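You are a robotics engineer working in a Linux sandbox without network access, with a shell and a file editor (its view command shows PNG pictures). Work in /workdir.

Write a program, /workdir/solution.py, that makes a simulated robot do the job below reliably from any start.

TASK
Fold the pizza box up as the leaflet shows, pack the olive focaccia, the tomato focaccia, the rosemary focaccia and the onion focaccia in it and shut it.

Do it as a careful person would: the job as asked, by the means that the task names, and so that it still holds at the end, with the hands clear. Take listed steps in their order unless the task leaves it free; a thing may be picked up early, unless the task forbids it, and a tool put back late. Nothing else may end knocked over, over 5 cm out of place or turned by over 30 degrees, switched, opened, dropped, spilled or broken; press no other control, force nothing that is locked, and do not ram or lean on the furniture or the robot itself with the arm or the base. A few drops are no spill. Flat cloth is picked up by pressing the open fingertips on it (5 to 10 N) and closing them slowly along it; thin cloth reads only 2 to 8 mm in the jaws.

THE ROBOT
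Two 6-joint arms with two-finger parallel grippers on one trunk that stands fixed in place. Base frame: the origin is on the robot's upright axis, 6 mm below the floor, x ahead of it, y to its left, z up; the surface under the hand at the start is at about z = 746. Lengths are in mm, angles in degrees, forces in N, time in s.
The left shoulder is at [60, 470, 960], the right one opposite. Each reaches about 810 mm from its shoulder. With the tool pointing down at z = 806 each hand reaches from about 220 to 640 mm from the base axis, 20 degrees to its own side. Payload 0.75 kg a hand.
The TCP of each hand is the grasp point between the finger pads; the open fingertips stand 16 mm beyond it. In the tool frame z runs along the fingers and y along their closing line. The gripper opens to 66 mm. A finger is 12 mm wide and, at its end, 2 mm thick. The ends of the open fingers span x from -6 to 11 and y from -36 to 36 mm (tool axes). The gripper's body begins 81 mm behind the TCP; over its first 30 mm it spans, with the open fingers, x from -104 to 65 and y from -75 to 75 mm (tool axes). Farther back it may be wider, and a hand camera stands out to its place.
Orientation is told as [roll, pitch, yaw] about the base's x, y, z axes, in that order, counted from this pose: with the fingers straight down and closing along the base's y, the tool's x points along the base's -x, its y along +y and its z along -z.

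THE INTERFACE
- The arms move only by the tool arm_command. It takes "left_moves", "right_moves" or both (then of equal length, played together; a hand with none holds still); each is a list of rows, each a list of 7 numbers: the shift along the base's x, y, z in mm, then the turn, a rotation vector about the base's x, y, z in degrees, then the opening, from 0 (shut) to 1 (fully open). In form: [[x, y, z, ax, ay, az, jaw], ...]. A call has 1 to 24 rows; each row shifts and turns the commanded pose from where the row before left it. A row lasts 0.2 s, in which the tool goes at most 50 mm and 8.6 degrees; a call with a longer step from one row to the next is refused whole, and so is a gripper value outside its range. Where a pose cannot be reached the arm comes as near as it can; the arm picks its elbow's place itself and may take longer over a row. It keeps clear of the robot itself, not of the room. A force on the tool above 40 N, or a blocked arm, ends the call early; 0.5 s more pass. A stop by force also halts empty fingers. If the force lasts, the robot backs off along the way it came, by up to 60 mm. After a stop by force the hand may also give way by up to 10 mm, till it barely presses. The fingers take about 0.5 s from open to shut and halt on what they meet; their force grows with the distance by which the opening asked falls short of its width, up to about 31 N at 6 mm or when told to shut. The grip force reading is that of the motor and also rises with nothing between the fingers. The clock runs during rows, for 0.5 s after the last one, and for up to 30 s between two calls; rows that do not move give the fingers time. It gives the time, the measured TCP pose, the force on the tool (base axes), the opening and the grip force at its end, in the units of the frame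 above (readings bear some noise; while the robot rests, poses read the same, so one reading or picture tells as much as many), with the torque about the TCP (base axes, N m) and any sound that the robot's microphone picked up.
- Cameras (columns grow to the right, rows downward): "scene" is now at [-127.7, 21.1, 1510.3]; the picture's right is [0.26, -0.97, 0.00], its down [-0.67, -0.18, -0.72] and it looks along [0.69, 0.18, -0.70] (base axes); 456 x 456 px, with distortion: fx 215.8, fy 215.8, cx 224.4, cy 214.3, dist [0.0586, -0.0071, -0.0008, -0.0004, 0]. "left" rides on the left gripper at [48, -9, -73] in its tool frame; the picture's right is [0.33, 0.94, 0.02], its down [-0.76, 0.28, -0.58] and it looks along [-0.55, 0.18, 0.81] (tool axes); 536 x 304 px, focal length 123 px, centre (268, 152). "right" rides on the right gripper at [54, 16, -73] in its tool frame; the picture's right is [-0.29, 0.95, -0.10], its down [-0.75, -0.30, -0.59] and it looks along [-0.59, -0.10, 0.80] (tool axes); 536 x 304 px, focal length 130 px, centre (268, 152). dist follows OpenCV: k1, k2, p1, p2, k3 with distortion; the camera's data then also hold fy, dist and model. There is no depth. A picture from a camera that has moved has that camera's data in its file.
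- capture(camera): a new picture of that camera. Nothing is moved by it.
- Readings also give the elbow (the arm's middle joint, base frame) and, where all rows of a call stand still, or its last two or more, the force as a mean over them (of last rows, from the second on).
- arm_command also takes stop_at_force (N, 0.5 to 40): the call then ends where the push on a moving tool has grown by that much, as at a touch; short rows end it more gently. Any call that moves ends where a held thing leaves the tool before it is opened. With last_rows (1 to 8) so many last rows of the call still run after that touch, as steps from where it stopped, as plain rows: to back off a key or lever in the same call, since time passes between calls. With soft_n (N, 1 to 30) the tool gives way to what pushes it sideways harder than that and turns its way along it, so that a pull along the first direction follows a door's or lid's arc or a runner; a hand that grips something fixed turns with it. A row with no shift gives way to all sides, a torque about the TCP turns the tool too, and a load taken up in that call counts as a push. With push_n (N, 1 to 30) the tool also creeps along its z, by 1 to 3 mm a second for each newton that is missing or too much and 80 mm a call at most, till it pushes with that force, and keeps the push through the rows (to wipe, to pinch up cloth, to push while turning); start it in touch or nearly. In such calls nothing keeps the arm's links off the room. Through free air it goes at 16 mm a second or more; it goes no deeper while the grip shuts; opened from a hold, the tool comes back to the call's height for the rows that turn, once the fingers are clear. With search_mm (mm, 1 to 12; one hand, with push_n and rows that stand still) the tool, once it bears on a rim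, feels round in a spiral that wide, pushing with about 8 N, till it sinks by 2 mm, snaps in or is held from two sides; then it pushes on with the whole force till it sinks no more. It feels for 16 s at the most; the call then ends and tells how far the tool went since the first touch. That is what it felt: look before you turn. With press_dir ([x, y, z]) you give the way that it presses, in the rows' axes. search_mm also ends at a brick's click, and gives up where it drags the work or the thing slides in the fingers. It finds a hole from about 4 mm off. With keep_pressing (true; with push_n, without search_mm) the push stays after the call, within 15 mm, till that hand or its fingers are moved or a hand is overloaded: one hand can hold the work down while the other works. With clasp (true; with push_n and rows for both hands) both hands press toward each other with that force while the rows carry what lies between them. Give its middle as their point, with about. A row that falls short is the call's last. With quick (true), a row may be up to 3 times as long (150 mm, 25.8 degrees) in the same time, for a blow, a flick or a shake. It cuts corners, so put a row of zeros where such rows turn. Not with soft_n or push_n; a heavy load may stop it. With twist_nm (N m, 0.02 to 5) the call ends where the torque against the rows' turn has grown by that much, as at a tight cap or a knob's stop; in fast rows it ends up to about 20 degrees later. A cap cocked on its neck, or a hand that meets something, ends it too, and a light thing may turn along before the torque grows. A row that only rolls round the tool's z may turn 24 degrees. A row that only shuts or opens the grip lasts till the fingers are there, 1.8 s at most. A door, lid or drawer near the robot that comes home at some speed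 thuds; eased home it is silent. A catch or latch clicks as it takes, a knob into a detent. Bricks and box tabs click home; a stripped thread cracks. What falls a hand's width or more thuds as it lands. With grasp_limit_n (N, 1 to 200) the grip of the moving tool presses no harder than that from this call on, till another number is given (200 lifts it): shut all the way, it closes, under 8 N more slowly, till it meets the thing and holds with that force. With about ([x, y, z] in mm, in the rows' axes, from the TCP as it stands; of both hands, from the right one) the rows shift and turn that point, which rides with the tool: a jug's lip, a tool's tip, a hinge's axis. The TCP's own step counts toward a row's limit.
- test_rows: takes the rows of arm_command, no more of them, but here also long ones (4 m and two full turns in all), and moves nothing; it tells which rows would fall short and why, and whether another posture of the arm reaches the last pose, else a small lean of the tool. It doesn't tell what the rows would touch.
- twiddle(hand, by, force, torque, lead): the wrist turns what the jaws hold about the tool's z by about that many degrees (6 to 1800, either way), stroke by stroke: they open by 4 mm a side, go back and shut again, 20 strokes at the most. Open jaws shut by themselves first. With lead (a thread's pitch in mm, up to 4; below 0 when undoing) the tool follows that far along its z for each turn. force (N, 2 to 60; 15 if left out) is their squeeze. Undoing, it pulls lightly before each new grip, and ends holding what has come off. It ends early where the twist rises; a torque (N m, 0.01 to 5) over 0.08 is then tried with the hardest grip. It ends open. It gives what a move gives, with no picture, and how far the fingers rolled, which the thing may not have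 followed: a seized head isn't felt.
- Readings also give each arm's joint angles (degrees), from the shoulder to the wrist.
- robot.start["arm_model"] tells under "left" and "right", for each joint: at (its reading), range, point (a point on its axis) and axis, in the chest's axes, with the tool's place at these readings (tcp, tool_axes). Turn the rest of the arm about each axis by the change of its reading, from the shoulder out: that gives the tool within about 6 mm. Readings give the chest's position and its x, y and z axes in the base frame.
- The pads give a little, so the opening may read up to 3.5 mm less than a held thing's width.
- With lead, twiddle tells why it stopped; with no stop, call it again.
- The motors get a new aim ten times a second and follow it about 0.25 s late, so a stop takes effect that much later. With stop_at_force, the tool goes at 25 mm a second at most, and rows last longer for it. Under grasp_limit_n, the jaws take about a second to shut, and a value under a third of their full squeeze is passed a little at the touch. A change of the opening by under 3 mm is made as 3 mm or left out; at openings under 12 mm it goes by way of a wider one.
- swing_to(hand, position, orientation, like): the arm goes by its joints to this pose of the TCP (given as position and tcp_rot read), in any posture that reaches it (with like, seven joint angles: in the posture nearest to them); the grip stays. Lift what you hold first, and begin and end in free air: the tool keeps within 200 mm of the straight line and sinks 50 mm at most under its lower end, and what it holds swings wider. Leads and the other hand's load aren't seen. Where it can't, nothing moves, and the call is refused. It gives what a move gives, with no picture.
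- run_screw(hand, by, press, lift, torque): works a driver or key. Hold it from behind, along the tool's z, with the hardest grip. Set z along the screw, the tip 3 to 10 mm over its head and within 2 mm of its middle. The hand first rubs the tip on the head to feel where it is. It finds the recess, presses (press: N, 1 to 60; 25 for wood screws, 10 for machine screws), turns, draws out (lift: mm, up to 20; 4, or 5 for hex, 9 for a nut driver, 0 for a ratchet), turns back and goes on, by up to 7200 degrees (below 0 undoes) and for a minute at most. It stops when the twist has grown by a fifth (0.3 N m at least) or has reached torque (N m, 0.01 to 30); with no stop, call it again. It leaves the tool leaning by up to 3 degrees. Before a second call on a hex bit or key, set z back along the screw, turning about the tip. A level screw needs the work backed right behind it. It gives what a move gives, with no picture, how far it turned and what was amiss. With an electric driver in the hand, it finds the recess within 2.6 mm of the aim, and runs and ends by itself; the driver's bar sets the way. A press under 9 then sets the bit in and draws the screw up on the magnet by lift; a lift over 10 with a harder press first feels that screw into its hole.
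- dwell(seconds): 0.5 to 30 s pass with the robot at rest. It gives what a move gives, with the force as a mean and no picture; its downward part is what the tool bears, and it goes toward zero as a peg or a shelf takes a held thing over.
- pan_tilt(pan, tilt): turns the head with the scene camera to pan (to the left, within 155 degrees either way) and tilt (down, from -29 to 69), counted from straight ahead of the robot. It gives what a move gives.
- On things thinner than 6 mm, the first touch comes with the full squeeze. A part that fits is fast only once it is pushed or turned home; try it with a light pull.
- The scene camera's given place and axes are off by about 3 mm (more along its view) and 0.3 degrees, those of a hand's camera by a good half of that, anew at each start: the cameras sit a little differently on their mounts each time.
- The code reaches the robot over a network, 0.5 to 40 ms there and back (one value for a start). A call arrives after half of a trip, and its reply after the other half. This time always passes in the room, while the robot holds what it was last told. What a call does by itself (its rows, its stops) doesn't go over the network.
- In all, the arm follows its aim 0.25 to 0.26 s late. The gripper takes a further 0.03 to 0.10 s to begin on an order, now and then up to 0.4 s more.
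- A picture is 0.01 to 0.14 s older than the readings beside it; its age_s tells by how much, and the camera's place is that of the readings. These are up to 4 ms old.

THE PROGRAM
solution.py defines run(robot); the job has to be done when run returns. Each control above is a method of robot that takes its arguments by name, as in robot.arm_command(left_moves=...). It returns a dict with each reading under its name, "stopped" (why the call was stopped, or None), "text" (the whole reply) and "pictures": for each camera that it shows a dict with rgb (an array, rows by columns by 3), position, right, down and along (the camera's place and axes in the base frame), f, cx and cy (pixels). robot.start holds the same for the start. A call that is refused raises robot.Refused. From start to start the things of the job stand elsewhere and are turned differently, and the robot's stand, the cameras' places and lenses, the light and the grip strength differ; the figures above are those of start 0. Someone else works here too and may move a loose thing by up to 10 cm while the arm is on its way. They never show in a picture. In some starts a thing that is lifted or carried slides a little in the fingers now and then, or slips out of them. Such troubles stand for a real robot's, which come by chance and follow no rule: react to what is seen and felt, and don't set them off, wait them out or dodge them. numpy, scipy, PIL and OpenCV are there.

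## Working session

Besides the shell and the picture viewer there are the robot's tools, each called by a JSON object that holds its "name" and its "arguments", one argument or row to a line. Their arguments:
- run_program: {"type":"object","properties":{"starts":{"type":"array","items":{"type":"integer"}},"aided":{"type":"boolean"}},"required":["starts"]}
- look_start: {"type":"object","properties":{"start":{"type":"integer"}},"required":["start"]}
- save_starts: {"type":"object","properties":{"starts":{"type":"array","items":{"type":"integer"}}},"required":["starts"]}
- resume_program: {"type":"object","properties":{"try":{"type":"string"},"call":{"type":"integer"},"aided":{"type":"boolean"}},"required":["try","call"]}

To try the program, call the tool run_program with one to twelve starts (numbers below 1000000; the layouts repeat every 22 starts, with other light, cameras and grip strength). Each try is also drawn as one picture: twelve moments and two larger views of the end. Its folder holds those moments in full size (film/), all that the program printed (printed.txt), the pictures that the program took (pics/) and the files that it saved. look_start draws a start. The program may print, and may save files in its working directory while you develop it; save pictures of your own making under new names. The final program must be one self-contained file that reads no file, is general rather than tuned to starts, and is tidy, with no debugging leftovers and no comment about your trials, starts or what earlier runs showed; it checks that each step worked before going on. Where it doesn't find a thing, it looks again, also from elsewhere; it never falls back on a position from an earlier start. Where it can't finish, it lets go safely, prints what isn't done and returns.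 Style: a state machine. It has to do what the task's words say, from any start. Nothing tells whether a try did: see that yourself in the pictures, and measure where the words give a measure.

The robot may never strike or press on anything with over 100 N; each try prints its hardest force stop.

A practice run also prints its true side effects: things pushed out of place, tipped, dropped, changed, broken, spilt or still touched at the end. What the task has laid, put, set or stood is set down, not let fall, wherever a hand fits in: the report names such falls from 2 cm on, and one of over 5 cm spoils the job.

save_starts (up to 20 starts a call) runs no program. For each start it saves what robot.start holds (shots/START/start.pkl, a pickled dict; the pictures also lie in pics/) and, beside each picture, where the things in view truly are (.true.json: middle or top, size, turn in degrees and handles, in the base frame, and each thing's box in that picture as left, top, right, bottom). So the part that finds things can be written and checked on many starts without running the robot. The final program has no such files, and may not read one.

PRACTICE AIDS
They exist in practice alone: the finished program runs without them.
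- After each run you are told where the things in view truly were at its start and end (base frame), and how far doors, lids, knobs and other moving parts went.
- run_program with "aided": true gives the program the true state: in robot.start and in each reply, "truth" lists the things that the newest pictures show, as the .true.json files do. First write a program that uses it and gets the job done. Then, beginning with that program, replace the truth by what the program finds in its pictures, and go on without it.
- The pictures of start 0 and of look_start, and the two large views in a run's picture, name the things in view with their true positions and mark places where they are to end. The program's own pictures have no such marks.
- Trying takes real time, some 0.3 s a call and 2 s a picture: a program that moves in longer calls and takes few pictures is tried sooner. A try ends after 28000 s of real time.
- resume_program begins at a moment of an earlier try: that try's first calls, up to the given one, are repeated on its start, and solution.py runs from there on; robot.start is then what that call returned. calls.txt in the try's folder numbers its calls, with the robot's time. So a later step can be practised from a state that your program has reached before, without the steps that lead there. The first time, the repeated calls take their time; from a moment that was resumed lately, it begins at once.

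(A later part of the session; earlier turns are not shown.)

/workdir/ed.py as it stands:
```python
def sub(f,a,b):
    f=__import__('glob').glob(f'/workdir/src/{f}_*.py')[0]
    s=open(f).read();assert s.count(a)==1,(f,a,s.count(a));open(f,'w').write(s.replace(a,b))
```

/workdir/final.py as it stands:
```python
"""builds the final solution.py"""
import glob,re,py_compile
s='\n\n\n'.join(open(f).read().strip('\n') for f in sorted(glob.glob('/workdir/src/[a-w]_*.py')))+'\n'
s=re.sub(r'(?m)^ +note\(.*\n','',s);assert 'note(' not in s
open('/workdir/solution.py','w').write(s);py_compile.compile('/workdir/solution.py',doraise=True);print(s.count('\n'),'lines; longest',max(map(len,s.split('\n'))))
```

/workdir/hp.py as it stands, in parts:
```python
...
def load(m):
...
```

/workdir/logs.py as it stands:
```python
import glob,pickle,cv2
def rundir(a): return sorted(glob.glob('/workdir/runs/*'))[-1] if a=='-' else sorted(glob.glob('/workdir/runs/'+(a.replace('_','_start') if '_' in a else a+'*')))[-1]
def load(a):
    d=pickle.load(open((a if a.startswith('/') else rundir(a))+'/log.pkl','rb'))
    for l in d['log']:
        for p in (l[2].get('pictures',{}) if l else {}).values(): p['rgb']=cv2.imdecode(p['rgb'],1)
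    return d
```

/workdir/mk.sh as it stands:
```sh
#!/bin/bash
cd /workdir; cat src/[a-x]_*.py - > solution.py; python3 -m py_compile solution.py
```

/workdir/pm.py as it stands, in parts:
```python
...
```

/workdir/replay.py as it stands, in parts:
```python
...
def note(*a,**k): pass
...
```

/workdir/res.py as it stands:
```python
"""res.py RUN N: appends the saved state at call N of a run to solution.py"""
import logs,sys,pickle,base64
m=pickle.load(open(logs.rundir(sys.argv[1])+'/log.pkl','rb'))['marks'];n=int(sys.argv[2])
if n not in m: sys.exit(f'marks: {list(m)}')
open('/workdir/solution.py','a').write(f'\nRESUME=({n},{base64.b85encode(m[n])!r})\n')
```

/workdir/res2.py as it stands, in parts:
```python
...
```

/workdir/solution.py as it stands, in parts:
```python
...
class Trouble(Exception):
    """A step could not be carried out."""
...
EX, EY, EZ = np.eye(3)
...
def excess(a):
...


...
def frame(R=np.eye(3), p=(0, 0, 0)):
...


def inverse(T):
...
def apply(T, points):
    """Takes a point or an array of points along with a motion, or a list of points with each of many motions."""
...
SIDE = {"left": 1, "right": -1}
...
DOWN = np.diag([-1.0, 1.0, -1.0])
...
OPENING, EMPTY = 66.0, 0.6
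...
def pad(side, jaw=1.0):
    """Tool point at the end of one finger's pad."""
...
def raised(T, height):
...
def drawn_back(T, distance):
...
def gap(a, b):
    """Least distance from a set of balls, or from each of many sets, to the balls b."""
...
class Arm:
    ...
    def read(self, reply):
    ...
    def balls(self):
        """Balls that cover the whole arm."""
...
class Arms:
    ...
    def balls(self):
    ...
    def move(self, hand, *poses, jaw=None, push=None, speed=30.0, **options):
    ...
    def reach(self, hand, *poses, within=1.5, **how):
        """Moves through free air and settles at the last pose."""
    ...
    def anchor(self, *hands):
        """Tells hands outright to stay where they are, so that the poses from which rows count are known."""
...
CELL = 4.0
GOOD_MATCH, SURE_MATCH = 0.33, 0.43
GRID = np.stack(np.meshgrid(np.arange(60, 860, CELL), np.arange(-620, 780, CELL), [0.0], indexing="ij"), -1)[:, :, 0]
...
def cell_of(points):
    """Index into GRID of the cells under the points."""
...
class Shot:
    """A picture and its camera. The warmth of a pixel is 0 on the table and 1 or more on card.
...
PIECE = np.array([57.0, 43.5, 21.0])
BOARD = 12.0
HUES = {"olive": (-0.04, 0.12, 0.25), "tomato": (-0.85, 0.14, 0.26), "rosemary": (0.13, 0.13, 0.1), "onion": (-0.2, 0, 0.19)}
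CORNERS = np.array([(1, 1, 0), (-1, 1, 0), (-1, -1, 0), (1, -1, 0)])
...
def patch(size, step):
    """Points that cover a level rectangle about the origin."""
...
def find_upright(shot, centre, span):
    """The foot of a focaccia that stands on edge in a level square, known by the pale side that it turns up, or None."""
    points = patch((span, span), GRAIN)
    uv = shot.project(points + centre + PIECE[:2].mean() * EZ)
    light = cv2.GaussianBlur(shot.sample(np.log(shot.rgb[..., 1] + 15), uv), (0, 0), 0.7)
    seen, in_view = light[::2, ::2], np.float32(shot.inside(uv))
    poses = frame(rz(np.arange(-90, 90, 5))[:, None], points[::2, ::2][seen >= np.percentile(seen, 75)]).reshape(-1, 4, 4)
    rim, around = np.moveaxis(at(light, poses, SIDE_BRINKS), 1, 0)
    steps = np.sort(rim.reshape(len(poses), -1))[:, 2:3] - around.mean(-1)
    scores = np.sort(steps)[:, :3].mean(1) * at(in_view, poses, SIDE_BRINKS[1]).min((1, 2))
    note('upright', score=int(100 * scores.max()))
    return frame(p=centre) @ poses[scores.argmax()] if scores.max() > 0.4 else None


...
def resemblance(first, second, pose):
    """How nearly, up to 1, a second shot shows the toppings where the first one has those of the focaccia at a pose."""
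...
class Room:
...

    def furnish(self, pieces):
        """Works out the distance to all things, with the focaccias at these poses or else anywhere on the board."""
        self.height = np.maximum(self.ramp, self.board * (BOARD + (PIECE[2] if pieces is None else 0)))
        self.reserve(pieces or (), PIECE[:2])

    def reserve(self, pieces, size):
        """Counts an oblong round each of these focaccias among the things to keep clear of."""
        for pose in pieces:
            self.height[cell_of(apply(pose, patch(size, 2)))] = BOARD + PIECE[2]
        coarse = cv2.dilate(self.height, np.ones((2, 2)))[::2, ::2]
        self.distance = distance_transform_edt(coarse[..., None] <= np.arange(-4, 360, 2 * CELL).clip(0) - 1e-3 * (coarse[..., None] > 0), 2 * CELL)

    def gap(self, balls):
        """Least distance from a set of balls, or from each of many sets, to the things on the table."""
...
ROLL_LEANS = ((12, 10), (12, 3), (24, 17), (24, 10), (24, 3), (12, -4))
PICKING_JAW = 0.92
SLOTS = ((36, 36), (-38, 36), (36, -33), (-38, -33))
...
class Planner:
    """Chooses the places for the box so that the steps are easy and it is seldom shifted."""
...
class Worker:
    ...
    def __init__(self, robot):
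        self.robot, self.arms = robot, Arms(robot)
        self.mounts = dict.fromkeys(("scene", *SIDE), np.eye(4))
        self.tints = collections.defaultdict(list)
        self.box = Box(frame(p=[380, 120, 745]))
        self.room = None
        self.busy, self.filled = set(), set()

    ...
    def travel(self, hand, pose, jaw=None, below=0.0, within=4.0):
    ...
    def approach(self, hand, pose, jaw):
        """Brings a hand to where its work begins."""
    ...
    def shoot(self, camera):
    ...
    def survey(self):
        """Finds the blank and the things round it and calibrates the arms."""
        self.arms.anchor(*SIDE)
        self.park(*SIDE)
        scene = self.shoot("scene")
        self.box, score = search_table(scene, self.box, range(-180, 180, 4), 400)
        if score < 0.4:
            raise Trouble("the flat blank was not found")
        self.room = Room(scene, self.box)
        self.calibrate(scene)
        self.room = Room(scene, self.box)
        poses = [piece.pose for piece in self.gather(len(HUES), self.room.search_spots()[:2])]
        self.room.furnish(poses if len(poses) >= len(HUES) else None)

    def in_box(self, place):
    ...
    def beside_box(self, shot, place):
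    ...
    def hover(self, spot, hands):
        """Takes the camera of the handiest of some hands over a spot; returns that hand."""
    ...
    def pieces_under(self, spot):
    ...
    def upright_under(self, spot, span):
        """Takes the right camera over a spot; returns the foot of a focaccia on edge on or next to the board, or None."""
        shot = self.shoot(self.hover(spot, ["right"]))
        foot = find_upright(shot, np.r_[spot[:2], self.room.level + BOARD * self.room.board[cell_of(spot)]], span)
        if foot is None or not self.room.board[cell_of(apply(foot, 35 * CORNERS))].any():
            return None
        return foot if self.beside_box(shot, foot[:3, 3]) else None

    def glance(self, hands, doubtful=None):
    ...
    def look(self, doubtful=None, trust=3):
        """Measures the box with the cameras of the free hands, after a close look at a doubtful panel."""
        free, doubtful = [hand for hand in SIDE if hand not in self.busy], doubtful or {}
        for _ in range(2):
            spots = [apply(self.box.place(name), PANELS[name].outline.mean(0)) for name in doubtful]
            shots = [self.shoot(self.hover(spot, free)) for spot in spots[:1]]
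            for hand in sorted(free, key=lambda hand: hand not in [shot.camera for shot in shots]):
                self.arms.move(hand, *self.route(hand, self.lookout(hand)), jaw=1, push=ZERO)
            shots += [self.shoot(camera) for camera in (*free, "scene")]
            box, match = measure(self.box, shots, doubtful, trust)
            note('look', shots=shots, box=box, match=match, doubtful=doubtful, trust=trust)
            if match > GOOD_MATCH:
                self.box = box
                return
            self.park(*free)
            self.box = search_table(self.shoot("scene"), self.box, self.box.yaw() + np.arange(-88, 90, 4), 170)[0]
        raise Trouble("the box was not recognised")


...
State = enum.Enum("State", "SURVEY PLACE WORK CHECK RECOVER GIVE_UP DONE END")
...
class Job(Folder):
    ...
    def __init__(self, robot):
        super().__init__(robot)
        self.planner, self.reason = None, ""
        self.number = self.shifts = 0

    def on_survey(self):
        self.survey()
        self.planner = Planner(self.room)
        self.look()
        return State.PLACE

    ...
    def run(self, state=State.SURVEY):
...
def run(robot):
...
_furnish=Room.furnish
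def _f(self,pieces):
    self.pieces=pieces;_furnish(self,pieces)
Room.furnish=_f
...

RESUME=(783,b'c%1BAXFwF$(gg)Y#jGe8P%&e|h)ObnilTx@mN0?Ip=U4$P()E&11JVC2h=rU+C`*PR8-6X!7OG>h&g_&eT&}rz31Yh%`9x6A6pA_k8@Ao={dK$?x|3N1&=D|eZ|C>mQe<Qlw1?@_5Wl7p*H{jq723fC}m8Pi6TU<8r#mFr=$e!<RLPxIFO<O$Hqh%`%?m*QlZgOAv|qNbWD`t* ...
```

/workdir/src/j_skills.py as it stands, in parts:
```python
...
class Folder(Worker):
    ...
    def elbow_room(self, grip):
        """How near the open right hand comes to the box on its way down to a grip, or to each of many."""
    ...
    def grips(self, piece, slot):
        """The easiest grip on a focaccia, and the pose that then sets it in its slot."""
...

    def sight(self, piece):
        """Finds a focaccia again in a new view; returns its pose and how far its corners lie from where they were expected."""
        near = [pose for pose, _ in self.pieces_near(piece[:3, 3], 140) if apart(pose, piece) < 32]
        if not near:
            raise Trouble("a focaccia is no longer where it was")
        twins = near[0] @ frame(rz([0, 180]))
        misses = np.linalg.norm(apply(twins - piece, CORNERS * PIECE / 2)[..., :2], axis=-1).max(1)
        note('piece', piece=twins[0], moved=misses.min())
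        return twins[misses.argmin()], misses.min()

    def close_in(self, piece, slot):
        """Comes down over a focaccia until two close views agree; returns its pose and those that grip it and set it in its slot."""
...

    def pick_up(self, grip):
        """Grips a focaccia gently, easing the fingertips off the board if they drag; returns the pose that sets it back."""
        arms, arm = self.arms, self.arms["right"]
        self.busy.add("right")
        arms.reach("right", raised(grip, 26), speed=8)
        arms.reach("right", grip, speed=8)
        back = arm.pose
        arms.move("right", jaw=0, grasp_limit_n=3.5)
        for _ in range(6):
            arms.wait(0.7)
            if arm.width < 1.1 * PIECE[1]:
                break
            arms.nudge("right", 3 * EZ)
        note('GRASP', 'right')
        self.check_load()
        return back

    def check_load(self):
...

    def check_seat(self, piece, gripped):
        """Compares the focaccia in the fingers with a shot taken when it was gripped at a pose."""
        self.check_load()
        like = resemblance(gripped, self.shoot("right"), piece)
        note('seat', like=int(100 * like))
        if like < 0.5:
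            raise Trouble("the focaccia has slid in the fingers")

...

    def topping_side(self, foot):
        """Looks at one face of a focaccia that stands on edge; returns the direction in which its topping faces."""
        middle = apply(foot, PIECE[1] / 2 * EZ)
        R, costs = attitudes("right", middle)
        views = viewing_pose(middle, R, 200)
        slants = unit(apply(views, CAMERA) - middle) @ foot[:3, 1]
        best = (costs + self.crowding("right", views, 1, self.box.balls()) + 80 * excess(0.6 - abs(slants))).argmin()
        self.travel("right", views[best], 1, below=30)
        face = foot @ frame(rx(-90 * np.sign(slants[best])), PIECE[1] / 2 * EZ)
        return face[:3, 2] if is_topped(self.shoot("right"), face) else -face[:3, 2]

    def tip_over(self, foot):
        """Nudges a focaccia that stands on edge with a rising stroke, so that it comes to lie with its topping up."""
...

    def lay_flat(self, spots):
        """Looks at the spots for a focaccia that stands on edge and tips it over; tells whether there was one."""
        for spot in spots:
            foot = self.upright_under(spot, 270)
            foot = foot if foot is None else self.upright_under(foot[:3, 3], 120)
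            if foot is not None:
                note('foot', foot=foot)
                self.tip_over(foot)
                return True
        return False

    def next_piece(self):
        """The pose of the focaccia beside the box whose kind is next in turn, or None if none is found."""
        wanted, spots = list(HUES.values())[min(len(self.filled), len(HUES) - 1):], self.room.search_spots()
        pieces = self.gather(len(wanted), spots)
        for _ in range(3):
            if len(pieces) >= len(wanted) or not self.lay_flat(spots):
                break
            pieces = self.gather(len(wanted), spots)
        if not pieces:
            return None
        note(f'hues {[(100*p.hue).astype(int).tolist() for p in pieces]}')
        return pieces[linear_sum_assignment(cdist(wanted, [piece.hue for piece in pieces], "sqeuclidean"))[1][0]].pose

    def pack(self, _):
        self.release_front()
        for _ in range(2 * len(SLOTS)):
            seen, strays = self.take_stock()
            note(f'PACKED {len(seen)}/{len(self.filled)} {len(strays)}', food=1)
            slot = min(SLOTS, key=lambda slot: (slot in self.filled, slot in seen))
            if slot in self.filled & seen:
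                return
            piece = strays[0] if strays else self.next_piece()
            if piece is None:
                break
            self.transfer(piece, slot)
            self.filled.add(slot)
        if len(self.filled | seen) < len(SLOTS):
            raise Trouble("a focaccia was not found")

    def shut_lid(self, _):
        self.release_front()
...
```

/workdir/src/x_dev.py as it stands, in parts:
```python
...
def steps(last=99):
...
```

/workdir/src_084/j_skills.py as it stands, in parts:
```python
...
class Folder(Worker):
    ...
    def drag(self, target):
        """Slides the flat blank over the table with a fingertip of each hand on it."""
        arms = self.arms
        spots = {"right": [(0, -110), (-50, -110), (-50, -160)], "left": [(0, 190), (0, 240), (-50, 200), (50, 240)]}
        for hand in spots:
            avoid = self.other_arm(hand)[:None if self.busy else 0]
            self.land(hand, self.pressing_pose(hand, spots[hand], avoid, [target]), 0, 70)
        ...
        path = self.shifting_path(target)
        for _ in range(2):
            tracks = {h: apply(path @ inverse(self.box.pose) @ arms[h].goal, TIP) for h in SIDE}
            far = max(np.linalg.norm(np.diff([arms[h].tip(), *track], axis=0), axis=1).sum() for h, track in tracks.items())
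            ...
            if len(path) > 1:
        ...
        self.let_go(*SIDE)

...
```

```bash
cd /workdir && python3 - <<'E'
from ed import sub
sub('f','''    def furnish(self, pieces):
        """Works out the distance to all things, with the focaccias at these poses or else anywhere on the board."""
        self.height = np.maximum(self.ramp, self.board * (BOARD + (PIECE[2] if pieces is None else 0)))
        self.reserve(pieces or (), PIECE[:2])

    def reserve(self, pieces, size):
        """Counts an oblong round each of these focaccias among the things to keep clear of."""
        for pose in pieces:
            self.height[cell_of(apply(pose, patch(size, 2)))] = BOARD + PIECE[2]
        coarse = cv2.dilate(self.height, np.ones((2, 2)))[::2, ::2]
''','''    def furnish(self, pieces, size=PIECE[:2]):
        """Works out the distance to all things, with the focaccias at these poses or else anywhere on the board."""
        height = np.maximum(self.ramp, self.board * (BOARD + (PIECE[2] if pieces is None else 0)))
        for pose in pieces or ():
            height[cell_of(apply(pose, patch(size, 2)))] = BOARD + PIECE[2]
        coarse = cv2.dilate(height, np.ones((2, 2)))[::2, ::2]
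''')
sub('x','''def _f(self,pieces):
    self.pieces=pieces;_furnish(self,pieces)''','''def _f(self,pieces,*a):
    self.pieces=pieces;_furnish(self,pieces,*a)''')
sub('f','''known by the pale side that it turns up, or None."""''','''known by the pale side that it turns up, and how plain it is."""''')
sub('f','''"""The foot of a focaccia that stands on edge in a level square,''','''"""The foot of a focaccia on edge in a level square,''')
sub('f','poses[scores.argmax()] if scores.max() > 0.4 else None','poses[scores.argmax()], scores.max()')
sub('i','self.room = None','self.room = self.planner = None')
sub('i','''        self.room.furnish(poses if len(poses) >= len(HUES) else None)
''','''        self.plan_around(poses if len(poses) >= len(HUES) else None)

    def plan_around(self, pieces, size=PIECE[:2]):
        """Plans the places of the box anew, clear of an oblong round each of the focaccias beside it."""
        self.room.furnish(pieces, size)
        self.planner = Planner(self.room)
''')
sub('m','''        self.planner, self.reason = None, ""
''','''        self.reason = ""
''')
sub('m','''        self.planner = Planner(self.room)
''','')
sub('i','''        """Takes the right camera over a spot; returns the foot of a focaccia on edge on or next to the board, or None."""
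        shot = self.shoot(self.hover(spot, ["right"]))
        foot = find_upright(shot, np.r_[spot[:2], self.room.level + BOARD * self.room.board[cell_of(spot)]], span)
        if foot is None or not self.room.board[cell_of(apply(foot, 35 * CORNERS))].any():
            return None
        return foot if self.beside_box(shot, foot[:3, 3]) else None
''','''        """Takes the right camera over a spot; returns the foot of a focaccia on edge beside the box, and how plain it is."""
        shot = self.shoot(self.hover(spot, ["right"]))
        foot, score = find_upright(shot, np.r_[spot[:2], self.room.level + BOARD * self.room.board[cell_of(spot)]], span)
        top = apply(foot, PIECE[1] * EZ)
        return foot, score if self.beside_box(shot, top) and not self.room.leaflet[cell_of(top + 30 * CORNERS)].any() else 0
''')
sub('e','GOOD_MATCH, SURE_MATCH = 0.33, 0.43','FAIR_MATCH, GOOD_MATCH, SURE_MATCH = 0.22, 0.33, 0.43')
sub('i','''        for _ in range(2):
            spots = [apply''','''        for least in (GOOD_MATCH, FAIR_MATCH):
            spots = [apply''')
sub('i','if match > GOOD_MATCH:','if match > least:')
s=open('src/j_skills.py').read()
a=s.index('    def check_seat');b=s.index('    def topping_side')
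s=s[:a]+'''    def lift(self):
        goal = self.arms["right"].goal
        self.check_load()
        self.arms.move("right", raised(goal, excess(self.room.level + CARRYING_HEIGHT - goal[2, 3])), speed=12)
        self.check_load()

    def set_down(self, pose):
        """Carries the lifted focaccia to where the hand is in a pose, and leaves it there."""
        arms, arm = self.arms, self.arms["right"]
        self.travel("right", raised(pose, self.room.level + CARRYING_HEIGHT - pose[2, 3]), below=12)
        arms.reach("right", raised(pose, 26), speed=12)
        self.check_load()
        arms.reach("right", pose, speed=6)
        note('SET', 'right')
        arms.move("right", jaw=(arm.width + 9) / OPENING)
        arms.move("right", drawn_back(pose, 25), raised(drawn_back(pose, 25), 50), speed=10, grasp_limit_n=200)
        self.busy.remove("right")

    def transfer(self, piece, slot):
        """Takes a focaccia to its slot, or back to where it lay if it slides in the fingers or the way is barred."""
        piece, grip, drop = self.close_in(piece, slot)
        back, gripped = self.grasp(grip), self.shoot("right")
        self.lift()
        try:
            alike = resemblance(gripped, self.shoot("right"), piece)
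            note('seat', like=int(100 * alike))
            if alike < 0.55:
                raise Trouble("the focaccia has slid in the fingers")
            self.set_down(drop)
        except Trouble:
            self.lift()
            self.set_down(back)
            raise

    def take_stock(self):
        """Looks into the box. Returns the slots that a focaccia takes up, and the focaccias that fell in and can be gripped."""
        pieces, seen, strays = [piece.pose for piece in self.pieces_under(self.box.pose[:3, 3])], set(), []
        places = np.reshape([apply(inverse(self.box.pose), piece[:3, 3])[:2] for piece in pieces], (-1, 2))
        for piece, slot in zip(*linear_sum_assignment(cdist(places, SLOTS))):
            if SLOTS[slot] in self.filled or self.hemmed_in(pieces[piece]):
                seen.add(SLOTS[slot])
            else:
                strays.append(pieces[piece])
        return seen, strays

'''+s[b:]
a=s.index('    def lay_flat');b=s.index('    def next_piece')
s=s[:a]+'''    def lay_flat(self, spots):
        """Looks at the spots for a focaccia that stands on edge and tips it over; tells whether there was one."""
        for span in (270, 120):
            foot, score = max((self.upright_under(spot, span) for spot in spots), key=lambda found: found[1])
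            if score < 0.4:
                return False
            spots = [foot[:3, 3]]
        note('foot', foot=foot)
        if gap(np.array([[*foot[:3, 3], 65]]), self.box.balls()) < 0:
            self.call_for_room(foot, (110, 130))
        self.tip_over(foot)
        return True

'''+s[b:]
open('src/j_skills.py','w').write(s)
sub('j','def pick_up(self','def grasp(self')
sub('j','''        note('GRASP', 'right')
        self.check_load()
''','''        note('GRASP', 'right')
''')
sub('g','PICKING_JAW = 0.92','PICKING_JAW, CARRYING_HEIGHT = 0.92, 100.0')
sub('j','''    def sight(self, piece):''','''    def hemmed_in(self, piece):
        return self.elbow_room(self.grips(piece, SLOTS[-1])[0]) < 0

    def call_for_room(self, piece, size):
        """Breaks off, so that the box is shifted out of an oblong round a focaccia."""
        self.plan_around([piece], size)
        raise Trouble("a focaccia is too near the box")

    def sight(self, piece):''')
sub('j','''            if slot in self.filled & seen:
                return
            piece = strays[0] if strays else self.next_piece()
            if piece is None:
                break
''','''            if slot in self.filled & seen:
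                break
            piece = strays[0] if strays else self.next_piece()
            if piece is None:
                break
            if self.hemmed_in(piece):
                self.call_for_room(piece, (70, 100))
''')
sub('j','''            raise Trouble("a focaccia was not found")
''','''            raise Trouble("a focaccia was not found")
        self.plan_around([])
''')
E
python3 - <<'E'
import replay
from replay import *
D=pickle.load(open('runs/127_start157/log.pkl','rb'));P=D['shots'][800];pic=D['log'][799][2]['pictures']['right']
fs=sorted(glob.glob('runs/129_start157/pics/*right.png'))
sh=[Shot('right',dict(pic,rgb=np.array(Image.open(f).convert('RGB'))),None,P['robot'],P['level'],[]) for f in fs]
for s in sh: s.pose=P['pose']
F=frame(p=[0,-5,4])@P['food']['on'][0]
print([round(float(resemblance(sh[0],s,F)),2) for s in sh])
E
sed 's/RESUME=(783/RESUME=(816/' state157.txt > state157c.txt; cat > tr_on.txt <<'E'

def trial():
    global TRIES
    TRIES=4
    A.anchor(*SIDE)
    J.planner=Planner(J.room)
    J.run(State.WORK)
E
./mk.sh < tr_on.txt && cat state157c.txt >> solution.py
```

```text
[1.0, 0.99, 0.3, 0.39, 0.55, 0.33]
```

{"name": "resume_program", "arguments": {
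  "try": "127_start157",
  "call": 816,
  "aided": true
}}

```text
start 157: the program ran to its end; ended at 1988 s after 226 calls; force stops 4, the hardest at 53 N; side effects: onion focaccia was dropped, not set down; picture: runs/132_start157/film.png
truly, at the start (base frame, mm): pizza box middle [389.0, 184.0, 736.0], turned 8.0 degrees; olive focaccia middle [522.0, -178.0, 756.0], turned 122.0 degrees; pizza box inside top [388.0, 185.0, 738.0], turned 8.0 degrees; tomato focaccia middle [595.0, -137.0, 756.0], turned 152.0 degrees; rosemary focaccia middle [455.0, -140.0, 756.0], turned -134.0 degrees; onion focaccia middle [523.0, -84.0, 756.0], turned 88.0 degrees; pizza box front wall middle [404.0, 79.0, 736.0], turned to -0.0 degrees (shut 90.0, open 0.0); pizza box left front ear middle [280.0, 59.0, 736.0], turned to -0.0 degrees (shut 90.0, open 0.0); pizza box left side middle [264.0, 165.0, 736.0], turned to 0.0 degrees (shut 90.0, open 0.0); pizza box wall top middle [408.0, 52.0, 736.0], turned to -0.0 degrees (shut 90.0, open 0.0); pizza box inner wall middle [412.0, 25.0, 736.0], turned to -0.0 degrees (shut 90.0, open 0.0); pizza box back wall middle [374.0, 288.0, 736.0], turned to -0.0 degrees (shut 90.0, open 0.0); pizza box left back ear middle [249.0, 270.0, 736.0], turned to 0.0 degrees (shut 90.0, open 0.0); pizza box right front ear middle [528.0, 95.0, 736.0], turned to -0.0 degrees (shut 90.0, open 0.0); pizza box right side middle [513.0, 202.0, 736.0], turned to 0.0 degrees (shut 90.0, open 0.0); serving board middle [517.0, -133.0, 741.0], turned -134.0 degrees
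truly, at the end (base frame, mm): pizza box middle [388.0, 101.0, 736.0], turned -3.0 degrees; olive focaccia middle [426.0, 140.0, 748.0], turned -95.0 degrees; pizza box inside top [388.0, 102.0, 738.0], turned -3.0 degrees; tomato focaccia middle [422.0, 137.0, 768.0], turned -95.0 degrees; rosemary focaccia middle [351.0, 155.0, 748.0], turned -93.0 degrees; onion focaccia middle [337.0, -164.0, 745.0], turned -73.0 degrees; pizza box lid flap middle [404.0, 368.0, 830.0], turned to 69.6 degrees (shut 90.0, open 0.0); pizza box wall top middle [383.0, 22.0, 785.0], turned to 85.4 degrees (shut 90.0, open 0.0); pizza box front wall middle [383.0, 19.0, 760.0], turned to 89.4 degrees (shut 90.0, open 0.0); pizza box inner wall middle [383.0, 26.0, 761.0], turned to 93.7 degrees (shut 90.0, open 0.0); pizza box left side middle [286.0, 107.0, 760.0], turned to 89.1 degrees (shut 90.0, open 0.0); pizza box lid middle [400.0, 298.0, 783.0], turned to -1.2 degrees (shut 90.0, open 0.0); pizza box left lid wing middle [306.0, 299.0, 801.0], turned to 100.2 degrees (shut 90.0, open 0.0); pizza box right lid wing middle [494.0, 288.0, 801.0], turned to 97.9 degrees (shut 90.0, open 0.0); pizza box left back ear middle [318.0, 187.0, 761.0], turned to 81.1 degrees (shut 90.0, open 0.0); pizza box right side middle [490.0, 95.0, 760.0], turned to 88.9 degrees (shut 90.0, open 0.0)
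truly, parts that move: pizza box front wall turns from 90 (shut) to 0 (open) degrees: -0 at the start, -0 to 89.4 on the way, 89.4 at the end; pizza box left front ear turns from 90 (shut) to 0 (open) degrees: -0 at the start, -0 to 89.6 on the way, 89.6 at the end; pizza box left side turns from 90 (shut) to 0 (open) degrees: 0 at the start, 0 to 89.1 on the way, 89.1 at the end; pizza box wall top turns from 90 (shut) to 0 (open) degrees: -0 at the start, -0 to 85.4 on the way, 85.4 at the end; pizza box inner wall turns from 90 (shut) to 0 (open) degrees: -0 at the start, -0 to 93.8 on the way, 93.7 at the end; pizza box back wall turns from 90 (shut) to 0 (open) degrees: -0 at the start, -0 to 30.8 on the way, 22.7 at the end; pizza box left back ear turns from 90 (shut) to 0 (open) degrees: 0 at the start, 0 to 84.4 on the way, 81.1 at the end; pizza box right front ear turns from 90 (shut) to 0 (open) degrees: -0 at the start, -0 to 89.6 on the way, 89.6 at the end
#820 PACKED 0/3 3 ol[39 43 9]-0 to[-37 49 9]-1 ro[37 -27 9]-0 [333 41]y-6
#848 PACKED 1/4 1 ol[42 25 9]-2 to[37 21 29]-2 ro[38 -42 9]-1 [333 26]y-7
#874 PACKED 2/5 0 ol[39 27 9]-3 to[34 23 29]-2 ro[-37 40 9]-1 [330 28]y-7
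#904 DID 13 pack [330 28]y-7
#921 PUT [380 98]0 [385 98]y-3 lid=-1
#937 TROUBLE stopped in row 1 (left hand): the force on the tool passed its limit at 51 N (the readings [383 98]y-3
Starting over with shutting the lid because stopped in row 1 (left hand): the force on the tool passed its limit at 51 N (the readings are from after the stop); the commanded pose is now the measured one.
#971 TROUBLE stopped in row 1 (left hand): the force on the tool passed its limit at 44 N (the readings [385 99]y-3 nfe=90
Starting over with shutting the lid because stopped in row 1 (left hand): the force on the tool passed its limit at 44 N (the readings are from after the stop); the commanded pose is now the measured one.
#1005 TROUBLE stopped in row 1 (left hand): the force on the tool passed its limit at 43 N (the readings [386 100]y-4
Starting over with shutting the lid because stopped in row 1 (left hand): the force on the tool passed its limit at 43 N (the readings are from after the stop); the commanded pose is now the measured one.
#1037 TROUBLE stopped in row 1 (left hand): the force on the tool passed its limit at 53 N (the readings [388 101]y-4
Stopped because stopped in row 1 (left hand): the force on the tool passed its limit at 53 N (the readings are from after the stop); the commanded pose is now the measured one. Not done: shutting the lid.
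```

```bash
cd /workdir && sed -n '/#904 DID/,/#971/p' runs/132_start157/detail.txt | cut -c1-170; python3 - <<'E'
import pickle
L=pickle.load(open('runs/132_start157/log.pkl','rb'))['log']
for i,l in enumerate(L[929:937],930):
    o=l[3];print(i,l[0],o['t'],o['left_position'],o['left_tcp_rot'],o['left_force'],l[2].get('stopped') and 'STOP')
E
grep -h "DID 13" -B1 runs/{090,101,104}*/detail.txt | grep -o "back=[0-9/]*" | tr '\n' ' '; python3 - <<'E'
import pickle,glob
o=[]
for f in sorted(glob.glob('/workdir/runs/10[14]*/log.pkl')+glob.glob('/workdir/runs/090*/log.pkl')+glob.glob('/workdir/runs/132*/log.pkl')):
    L=[l for l in pickle.load(open(f,'rb'))['looks'] if l['step']>=13 and l['tag']=='look' and l['est'][1]['lid']<30]
    if L: o.append((f[14:26],round(L[-1]['est'][1]['back']+L[-1]['est'][1]['lid']),round(L[-1]['true'][1]['back'])))
print(o)
E
```

```text
#904 DID 13 pack [330 28]y-7
#909 glance m0.57 e[-3 0]0.8 nfe=90/0 nbe=95/81
#913 side grip l[104 2 21] off[0 1 -3] F[0 -0 1] w2 cost=1.7 [331 31]y-8 tilt2 ffe=90
#921 look m0.62 e[-2 5]0.6 nfe=90/0 nbe=95/81
#921 PUT [380 98]0 [385 98]y-3 lid=-1
#926 glance m0.67 e[-1 3]0.5 nfe=90/0 nbe=95/81
!! 935 stopped in row 1 (left hand) the force on the tool passed its limit at 51 N (the readings are from after the stop); the commanded pose is now the measured one
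#937 TROUBLE stopped in row 1 (left hand): the force on the tool passed its limit at 51 N (the readings [383 98]y-3
#945 glance m0.40 e[-3 6]-0.3 back=63/23 flap=6/70 nfe=90/0 nbe=95/81
#955 look m0.59 e[-2 4]0.4 nbe=95/81
#962 glance m0.65 e[-1 3]0.3 nbe=95/81
!! 969 stopped in row 1 (left hand) the force on the tool passed its limit at 44 N (the readings are from after the stop); the commanded pose is now the measured one
#971 TROUBLE stopped in row 1 (left hand): the force on the tool passed its limit at 44 N (the readings [385 99]y-3 nfe=90
930 arm_command 1791.8 [295.8, 275.6, 969.9] [-27.3, -12.5, 7.1] [1.3, 0.0, 0.0] None
931 arm_command 1792.8 [295.8, 275.6, 969.9] [-27.3, -12.5, 7.1] [2.9, -0.8, -0.4] None
932 arm_command 1794.1 [295.8, 275.6, 969.9] [-27.3, -12.5, 7.1] [3.4, -0.5, 0.9] None
933 arm_command 1798.9 [382.6, 442.7, 787.6] [-61.2, 0.9, 1.8] [-2.2, -0.8, 1.5] None
934 arm_command 1800.6 [379.2, 414.0, 771.2] [-61.6, 1.5, 3.8] [-10.5, 24.9, 29.1] None
935 arm_command 1801.4 [379.2, 414.4, 772.1] [-61.9, 1.6, 3.8] [-0.4, 1.1, 5.2] STOP
936 swing_to 1802.1 [379.2, 414.4, 772.2] [-61.9, 1.6, 3.8] [0.1, 0.3, 3.7] None
937 swing_to 1802.8 [379.2, 414.4, 772.2] [-61.9, 1.6, 3.8] [1.3, -0.8, 3.7] None
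[('090_start32/', 33, 31), ('090_start35/', 31, 31), ('090_start40/', 30, 30), ('090_start41/', 32, 31), ('090_start45/', 31, 30), ('090_start71/', 29, 30), ('101_start111', 30, 29), ('101_start113', 31, 31), ('101_start114', 28, 28), ('101_start118', 33, 33), ('101_start227', 28, 28), ('104_start110', 27, 27), ('104_start113', 31, 29), ('104_start121', 33, 32), ('104_start122', 33, 32), ('104_start123', 33, 33), ('104_start124', 33, 32), ('104_start125', 31, 31), ('104_start126', 29, 29), ('132_start157', 24, 23)]
```

```bash
cd /workdir && python3 - <<'E'
from ed import sub
sub('g','''    lean = np.interp(slope, [40, 90, 136, 162, 180], [62, 47, 45, 28, 20])
''','''    lean, jaw = np.interp(slope, [40, 90, 136, 162, 180], [62, 47, 45, 28, 20]), np.interp(slope, [12, 50], [0, 1])
''')
sub('g','@ DOWN, pad(-1)), 1.0, np.interp(slope, [40, 125]','@ DOWN, pad(-1, jaw)), jaw, np.interp(slope, [40, 125]')
sub('j','self.approach("left", drawn_back(stroke(start)[0], 55), 1)\n        arms.reach("left", stroke(start)[0], speed=15)\n        lead','self.approach("left", drawn_back(stroke(start)[0], 55), stroke(start)[1])\n        arms.reach("left", stroke(start)[0], speed=15)\n        lead')
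sub('j','if alike < 0.55','if alike < 0.6')
E
grep -n "def legs" -A4 src/*.py; python3 res2.py 123_157 783 13 3 "(736,742,737)" && cp state.txt state157.txt && sed 's/RESUME=(783/RESUME=(816/' state157.txt > state157c.txt; ./mk.sh < tr_on.txt && cat state157c.txt >> solution.py
```

```text
src/g_strokes.py:15:def legs(stroke, stops):
src/g_strokes.py-16-    """Cuts a stroke at the stops into legs for Arms.follow."""
src/g_strokes.py-17-    return [[stroke(t) for t in ((a + b) / 2, b)] for a, b in zip(stops, stops[1:])]
src/g_strokes.py-18-
src/g_strokes.py-19-
[330.8  42.4] -5.73035446094688 0.6186196312317224
```

{"name": "resume_program", "arguments": {
  "try": "127_start157",
  "call": 816,
  "aided": true
}}

```text
start 157: the program ran to its end; ended at 1849 s after 137 calls; force stops 0; side effects: onion focaccia was dropped, not set down; onion focaccia was let fall 18 cm into its place; picture: runs/133_start157/film.png
truly, at the start (base frame, mm): pizza box middle [389.0, 184.0, 736.0], turned 8.0 degrees; olive focaccia middle [522.0, -178.0, 756.0], turned 122.0 degrees; pizza box inside top [388.0, 185.0, 738.0], turned 8.0 degrees; tomato focaccia middle [595.0, -137.0, 756.0], turned 152.0 degrees; rosemary focaccia middle [455.0, -140.0, 756.0], turned -134.0 degrees; onion focaccia middle [523.0, -84.0, 756.0], turned 88.0 degrees; pizza box front wall middle [404.0, 79.0, 736.0], turned to -0.0 degrees (shut 90.0, open 0.0); pizza box left front ear middle [280.0, 59.0, 736.0], turned to -0.0 degrees (shut 90.0, open 0.0); pizza box left side middle [264.0, 165.0, 736.0], turned to 0.0 degrees (shut 90.0, open 0.0); pizza box wall top middle [408.0, 52.0, 736.0], turned to -0.0 degrees (shut 90.0, open 0.0); pizza box inner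 wall middle [412.0, 25.0, 736.0], turned to -0.0 degrees (shut 90.0, open 0.0); pizza box back wall middle [374.0, 288.0, 736.0], turned to -0.0 degrees (shut 90.0, open 0.0); pizza box left back ear middle [249.0, 270.0, 736.0], turned to 0.0 degrees (shut 90.0, open 0.0); pizza box right front ear middle [528.0, 95.0, 736.0], turned to -0.0 degrees (shut 90.0, open 0.0); pizza box right side middle [513.0, 202.0, 736.0], turned to 0.0 degrees (shut 90.0, open 0.0); serving board middle [517.0, -133.0, 741.0], turned -134.0 degrees
truly, at the end (base frame, mm): pizza box middle [333.0, 41.0, 736.0], turned -6.0 degrees; olive focaccia middle [374.0, 81.0, 748.0], turned -96.0 degrees; pizza box inside top [333.0, 42.0, 738.0], turned -6.0 degrees; tomato focaccia middle [299.0, 95.0, 748.0], turned -97.0 degrees; rosemary focaccia middle [365.0, 12.0, 748.0], turned -96.0 degrees; onion focaccia middle [337.0, -164.0, 745.0], turned -73.0 degrees; pizza box left lid wing middle [259.0, 232.0, 817.0], turned to 100.3 degrees (shut 90.0, open 0.0); pizza box lid flap middle [359.0, 291.0, 858.0], turned to 69.8 degrees (shut 90.0, open 0.0); pizza box lid middle [353.0, 229.0, 800.0], turned to -0.2 degrees (shut 90.0, open 0.0); serving board middle [517.0, -133.0, 741.0], turned -133.0 degrees; pizza box left back ear middle [267.0, 129.0, 761.0], turned to 84.4 degrees (shut 90.0, open 0.0); pizza box right lid wing middle [446.0, 212.0, 817.0], turned to 97.9 degrees (shut 90.0, open 0.0); pizza box back wall middle [344.0, 142.0, 749.0], turned to 30.6 degrees (shut 90.0, open 0.0); pizza box left side middle [232.0, 51.0, 760.0], turned to 89.0 degrees (shut 90.0, open 0.0); pizza box right back ear middle [416.0, 110.0, 761.0], turned to 91.6 degrees (shut 90.0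, open 0.0); pizza box wall top middle [325.0, -38.0, 785.0], turned to 85.3 degrees (shut 90.0, open 0.0)
truly, parts that move: pizza box front wall turns from 90 (shut) to 0 (open) degrees: -0 at the start, -0 to 89.4 on the way, 89.4 at the end; pizza box left front ear turns from 90 (shut) to 0 (open) degrees: -0 at the start, -0 to -0 on the way, -0 at the end; pizza box left side turns from 90 (shut) to 0 (open) degrees: 0 at the start, 0 to 89 on the way, 89 at the end; pizza box wall top turns from 90 (shut) to 0 (open) degrees: -0 at the start, -0 to 85.3 on the way, 85.3 at the end; pizza box inner wall turns from 90 (shut) to 0 (open) degrees: -0 at the start, -0 to 93.8 on the way, 93.8 at the end; pizza box back wall turns from 90 (shut) to 0 (open) degrees: -0 at the start, -0 to 30.6 on the way, 30.6 at the end; pizza box left back ear turns from 90 (shut) to 0 (open) degrees: 0 at the start, 0 to 84.4 on the way, 84.4 at the end; pizza box right front ear turns from 90 (shut) to 0 (open) degrees: -0 at the start, -0 to -0 on the way, -0 at the end
#820 PACKED 3/3 0 ol[39 43 9]-0 to[-37 49 9]-1 ro[37 -27 9]-0 [333 41]y-6 back=31 fbe=92 fs=89 fw=98 flap=70 front=89 inner=94 nbe=84 ns=89 nw=100 top=85
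#844 TROUBLE a focaccia was not found [333 41]y-6
Starting over with packing the focaccias because a focaccia was not found.
#856 PACKED 3/3 0 ol[39 41 9]-0 to[-37 47 9]-1 ro[37 -29 9]-0 [333 41]y-6
#880 TROUBLE a focaccia was not found [333 41]y-6
Starting over with packing the focaccias because a focaccia was not found.
#892 PACKED 3/3 0 ol[39 40 9]-0 to[-37 47 9]-1 ro[37 -29 9]-0 [333 41]y-6
#916 TROUBLE a focaccia was not found [333 41]y-6
Starting over with packing the focaccias because a focaccia was not found.
#928 PACKED 3/3 0 ol[39 41 9]-0 to[-37 47 9]-1 ro[38 -29 9]-0 [333 41]y-6
#952 TROUBLE a focaccia was not found [333 41]y-6
Stopped because a focaccia was not found. Not done: packing the focaccias, shutting the lid.
```

```bash
cd /workdir && head -9 runs/133_start157/detail.txt | cut -c1-100; ls runs/133_start157/pics | grep png | sort -n | head -8 | tr '\n' ' '; python3 pm.py 133_157 884:896 r
```

```text
#820 PACKED 3/3 0 ol[39 43 9]-0 to[-37 49 9]-1 ro[37 -27 9]-0 [333 41]y-6 back=31 fbe=92 fs=89 fw=98
#834 upright score=30 [333 40]y-6
#836 upright score=18 [333 41]y-6
#838 upright score=20 [333 40]y-6
#840 upright score=29 [333 40]y-6
#842 upright score=50 [333 41]y-6
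#844 upright score=46 [333 41]y-6
#844 TROUBLE a focaccia was not found [333 41]y-6
#848 glance m0.68 e[-3 2]-0.1 ffe=90/0 nfe=90/0 nbe=95/84
883_scene.png 887_right.png 889_right.png 891_right.png 893_right.png 895_right.png 897_right.png 899_right.png /workdir/runs/133_start157 5
```

View /workdir/pics/m.png

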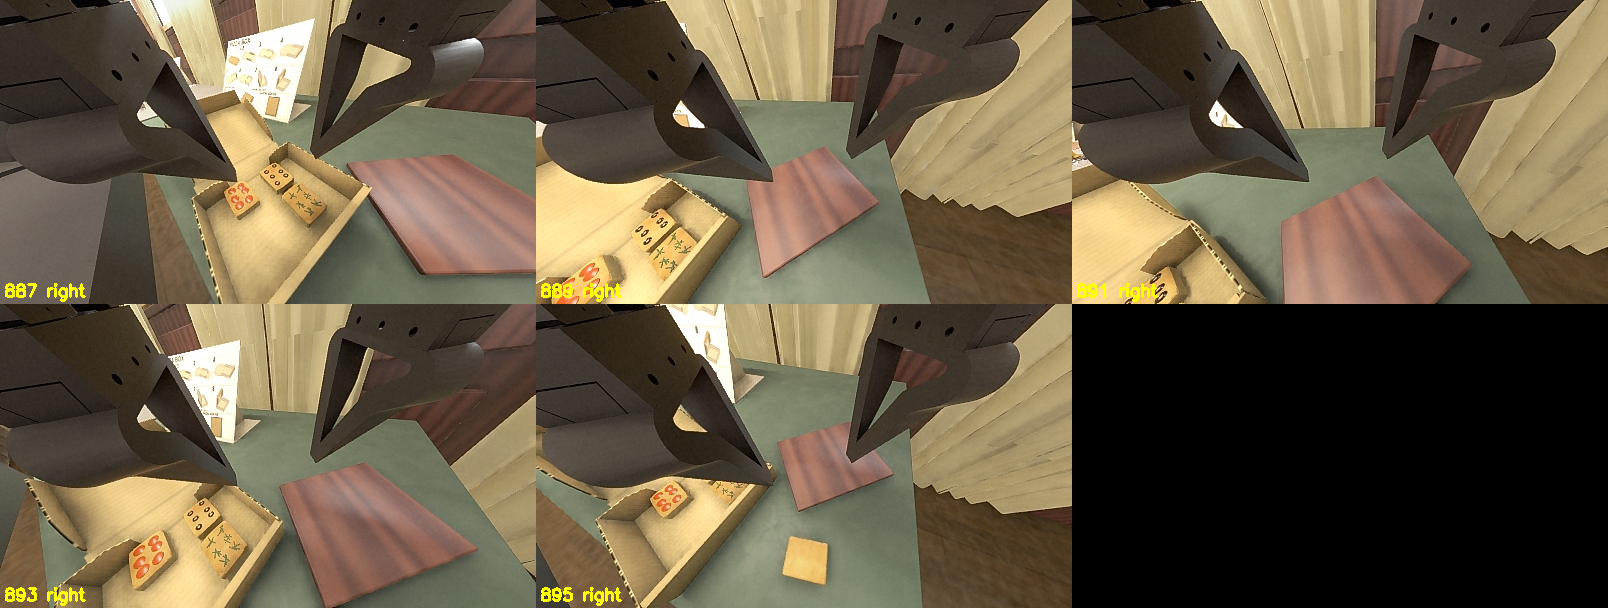

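```bash
cd /workdir && sed 's/RESUME=(783/RESUME=(809/' state157.txt > state157d.txt; sed 's/J.run(State.WORK)/J.look();J.run(State.PLACE)/' tr_on.txt | ./mk.sh && cat state157d.txt >> solution.py
```

```text
(no output)
```

{"name": "resume_program", "arguments": {
  "try": "123_start157",
  "call": 809,
  "aided": true
}}

```text
start 157: the program ran to its end; ended at 1886 s after 174 calls; force stops 0; side effects: none; picture: runs/134_start157/film.png
truly, at the start (base frame, mm): pizza box middle [389.0, 184.0, 736.0], turned 8.0 degrees; olive focaccia middle [522.0, -178.0, 756.0], turned 122.0 degrees; pizza box inside top [388.0, 185.0, 738.0], turned 8.0 degrees; tomato focaccia middle [595.0, -137.0, 756.0], turned 152.0 degrees; rosemary focaccia middle [455.0, -140.0, 756.0], turned -134.0 degrees; onion focaccia middle [523.0, -84.0, 756.0], turned 88.0 degrees; pizza box front wall middle [404.0, 79.0, 736.0], turned to -0.0 degrees (shut 90.0, open 0.0); pizza box left front ear middle [280.0, 59.0, 736.0], turned to -0.0 degrees (shut 90.0, open 0.0); pizza box left side middle [264.0, 165.0, 736.0], turned to 0.0 degrees (shut 90.0, open 0.0); pizza box wall top middle [408.0, 52.0, 736.0], turned to -0.0 degrees (shut 90.0, open 0.0); pizza box inner wall middle [412.0, 25.0, 736.0], turned to -0.0 degrees (shut 90.0, open 0.0); pizza box back wall middle [374.0, 288.0, 736.0], turned to -0.0 degrees (shut 90.0, open 0.0); pizza box left back ear middle [249.0, 270.0, 736.0], turned to 0.0 degrees (shut 90.0, open 0.0); pizza box right front ear middle [528.0, 95.0, 736.0], turned to -0.0 degrees (shut 90.0, open 0.0); pizza box right side middle [513.0, 202.0, 736.0], turned to 0.0 degrees (shut 90.0, open 0.0); serving board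 middle [517.0, -133.0, 741.0], turned -134.0 degrees
truly, at the end (base frame, mm): pizza box middle [383.0, 101.0, 736.0], turned -1.0 degrees; pizza box wall top middle [382.0, 22.0, 784.0], turned to 88.4 degrees (shut 90.0, open 0.0); pizza box front wall middle [382.0, 19.0, 760.0], turned to 89.4 degrees (shut 90.0, open 0.0); pizza box lid flap middle [382.0, 30.0, 763.0], turned to 86.6 degrees (shut 90.0, open 0.0); pizza box inner wall middle [382.0, 26.0, 761.0], turned to 90.8 degrees (shut 90.0, open 0.0); pizza box left lid wing middle [290.0, 107.0, 765.0], turned to 100.1 degrees (shut 90.0, open 0.0); pizza box lid middle [383.0, 107.0, 783.0], turned to 93.0 degrees (shut 90.0, open 0.0); pizza box left side middle [282.0, 103.0, 760.0], turned to 89.7 degrees (shut 90.0, open 0.0); pizza box back wall middle [385.0, 183.0, 760.0], turned to 87.6 degrees (shut 90.0, open 0.0); pizza box right side middle [484.0, 98.0, 760.0], turned to 91.6 degrees (shut 90.0, open 0.0); serving board middle [516.0, -133.0, 741.0], turned -133.0 degrees; leaflet middle [650.0, 442.0, 867.0], turned -83.0 degrees
truly, parts that move: pizza box front wall turns from 90 (shut) to 0 (open) degrees: -0 at the start, -0 to 89.4 on the way, 89.4 at the end; pizza box left front ear turns from 90 (shut) to 0 (open) degrees: -0 at the start, -0 to -0 on the way, -0 at the end; pizza box left side turns from 90 (shut) to 0 (open) degrees: 0 at the start, 0 to 89.7 on the way, 89.7 at the end; pizza box wall top turns from 90 (shut) to 0 (open) degrees: -0 at the start, -0 to 88.4 on the way, 88.4 at the end; pizza box inner wall turns from 90 (shut) to 0 (open) degrees: -0 at the start, -0 to 93.8 on the way, 90.8 at the end; pizza box back wall turns from 90 (shut) to 0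 (open) degrees: -0 at the start, -0 to 90.6 on the way, 87.6 at the end; pizza box left back ear turns from 90 (shut) to 0 (open) degrees: 0 at the start, 0 to 91.6 on the way, 91.2 at the end; pizza box right front ear turns from 90 (shut) to 0 (open) degrees: -0 at the start, -0 to 89.6 on the way, 89.6 at the end
#833 PUT [320 42]-6 [324 41]y-8 back=27
#836 PACKED 3/3 0 ol[39 40 9]-0 to[-37 46 9]-1 ro[39 -30 9]-0 on[132 -66 14]1t13 [324 41]y-8
#838 TROUBLE a focaccia is too near the box [324 41]y-8
Starting over with packing the focaccias because a focaccia is too near the box.
#866 PUT [320 98]-30 [319 93]y-29 lid=-1
#884 PUT [320 98]-30 [322 93]y-29
#887 PACKED 3/3 0 ol[41 44 9]-1 to[-37 50 9]-2 ro[39 -26 9]-1 on[173 -55 14]22t13 [322 93]y-29
#919 PACKED 4/4 0 ol[41 44 9]-1 to[-37 50 9]-2 ro[39 -26 9]-1 on[-36 -31 9]-3 [322 93]y-29
#924 DID 13 pack [322 93]y-29
#941 PUT [380 98]0 [380 99]y-1
#983 DID 14 shut_lid [383 101]y-1 back=88 flap=87 lid=93
The box is folded, holds the four focaccias and is shut.
```

```bash
cd /workdir && ./mk.sh <<'E'

def trial():
    global TRIES
    TRIES=2;steps()
E
python3 res.py 132_157 922
```

```text
(no output)
```

{"name": "resume_program", "arguments": {
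  "try": "132_start157",
  "call": 922,
  "aided": true
}}

```text
start 157: the program ran to its end; ended at 1854 s after 42 calls; force stops 0; side effects: onion focaccia was dropped, not set down; picture: runs/135_start157/film.png
truly, at the start (base frame, mm): pizza box middle [389.0, 184.0, 736.0], turned 8.0 degrees; olive focaccia middle [522.0, -178.0, 756.0], turned 122.0 degrees; pizza box inside top [388.0, 185.0, 738.0], turned 8.0 degrees; tomato focaccia middle [595.0, -137.0, 756.0], turned 152.0 degrees; rosemary focaccia middle [455.0, -140.0, 756.0], turned -134.0 degrees; onion focaccia middle [523.0, -84.0, 756.0], turned 88.0 degrees; pizza box front wall middle [404.0, 79.0, 736.0], turned to -0.0 degrees (shut 90.0, open 0.0); pizza box left front ear middle [280.0, 59.0, 736.0], turned to -0.0 degrees (shut 90.0, open 0.0); pizza box left side middle [264.0, 165.0, 736.0], turned to 0.0 degrees (shut 90.0, open 0.0); pizza box wall top middle [408.0, 52.0, 736.0], turned to -0.0 degrees (shut 90.0, open 0.0); pizza box inner wall middle [412.0, 25.0, 736.0], turned to -0.0 degrees (shut 90.0, open 0.0); pizza box back wall middle [374.0, 288.0, 736.0], turned to -0.0 degrees (shut 90.0, open 0.0); pizza box left back ear middle [249.0, 270.0, 736.0], turned to 0.0 degrees (shut 90.0, open 0.0); pizza box right front ear middle [528.0, 95.0, 736.0], turned to -0.0 degrees (shut 90.0, open 0.0); pizza box right side middle [513.0, 202.0, 736.0], turned to 0.0 degrees (shut 90.0, open 0.0); serving board middle [517.0, -133.0, 741.0], turned -134.0 degrees
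truly, at the end (base frame, mm): onion focaccia middle [337.0, -164.0, 745.0], turned -73.0 degrees; pizza box wall top middle [385.0, 21.0, 784.0], turned to 87.5 degrees (shut 90.0, open 0.0); pizza box front wall middle [384.0, 18.0, 760.0], turned to 89.4 degrees (shut 90.0, open 0.0); pizza box inner wall middle [385.0, 25.0, 761.0], turned to 91.7 degrees (shut 90.0, open 0.0); pizza box lid flap middle [385.0, 29.0, 762.0], turned to 86.1 degrees (shut 90.0, open 0.0); pizza box left lid wing middle [294.0, 107.0, 765.0], turned to 100.0 degrees (shut 90.0, open 0.0); pizza box left side middle [286.0, 103.0, 760.0], turned to 89.6 degrees (shut 90.0, open 0.0); pizza box lid middle [388.0, 106.0, 783.0], turned to 93.6 degrees (shut 90.0, open 0.0); pizza box back wall middle [391.0, 182.0, 760.0], turned to 87.5 degrees (shut 90.0, open 0.0); pizza box right side middle [489.0, 96.0, 760.0], turned to 89.6 degrees (shut 90.0, open 0.0); serving board middle [517.0, -133.0, 741.0], turned -133.0 degrees; leaflet middle [650.0, 442.0, 867.0], turned -83.0 degrees
truly, parts that move: pizza box front wall turns from 90 (shut) to 0 (open) degrees: -0 at the start, -0 to 89.4 on the way, 89.4 at the end; pizza box left front ear turns from 90 (shut) to 0 (open) degrees: -0 at the start, -0 to -0 on the way, -0 at the end; pizza box left side turns from 90 (shut) to 0 (open) degrees: 0 at the start, 0 to 89.6 on the way, 89.6 at the end; pizza box wall top turns from 90 (shut) to 0 (open) degrees: -0 at the start, -0 to 87.5 on the way, 87.5 at the end; pizza box inner wall turns from 90 (shut) to 0 (open) degrees: -0 at the start, -0 to 93.8 on the way, 91.7 at the end; pizza box back wall turns from 90 (shut) to 0 (open) degrees: -0 at the start, -0 to 90.6 on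 the way, 87.5 at the end; pizza box left back ear turns from 90 (shut) to 0 (open) degrees: 0 at the start, 0 to 90.7 on the way, 89.4 at the end; pizza box right front ear turns from 90 (shut) to 0 (open) degrees: -0 at the start, -0 to -0 on the way, -0 at the end
#964 DID 14 shut_lid [388 99]y-2 back=88 fbe=90 flap=86 lid=94 nbe=89
The box is folded, holds the four focaccias and is shut.
```

```bash
cd /workdir && python3 final.py && cp solution.py final_136.py && rm -rf src_136 && cp -r src src_136 && (python3 -m pyflakes solution.py 2>&1 | head)
```

```text
2081 lines; longest 148
python3.13: No module named pyflakes
```

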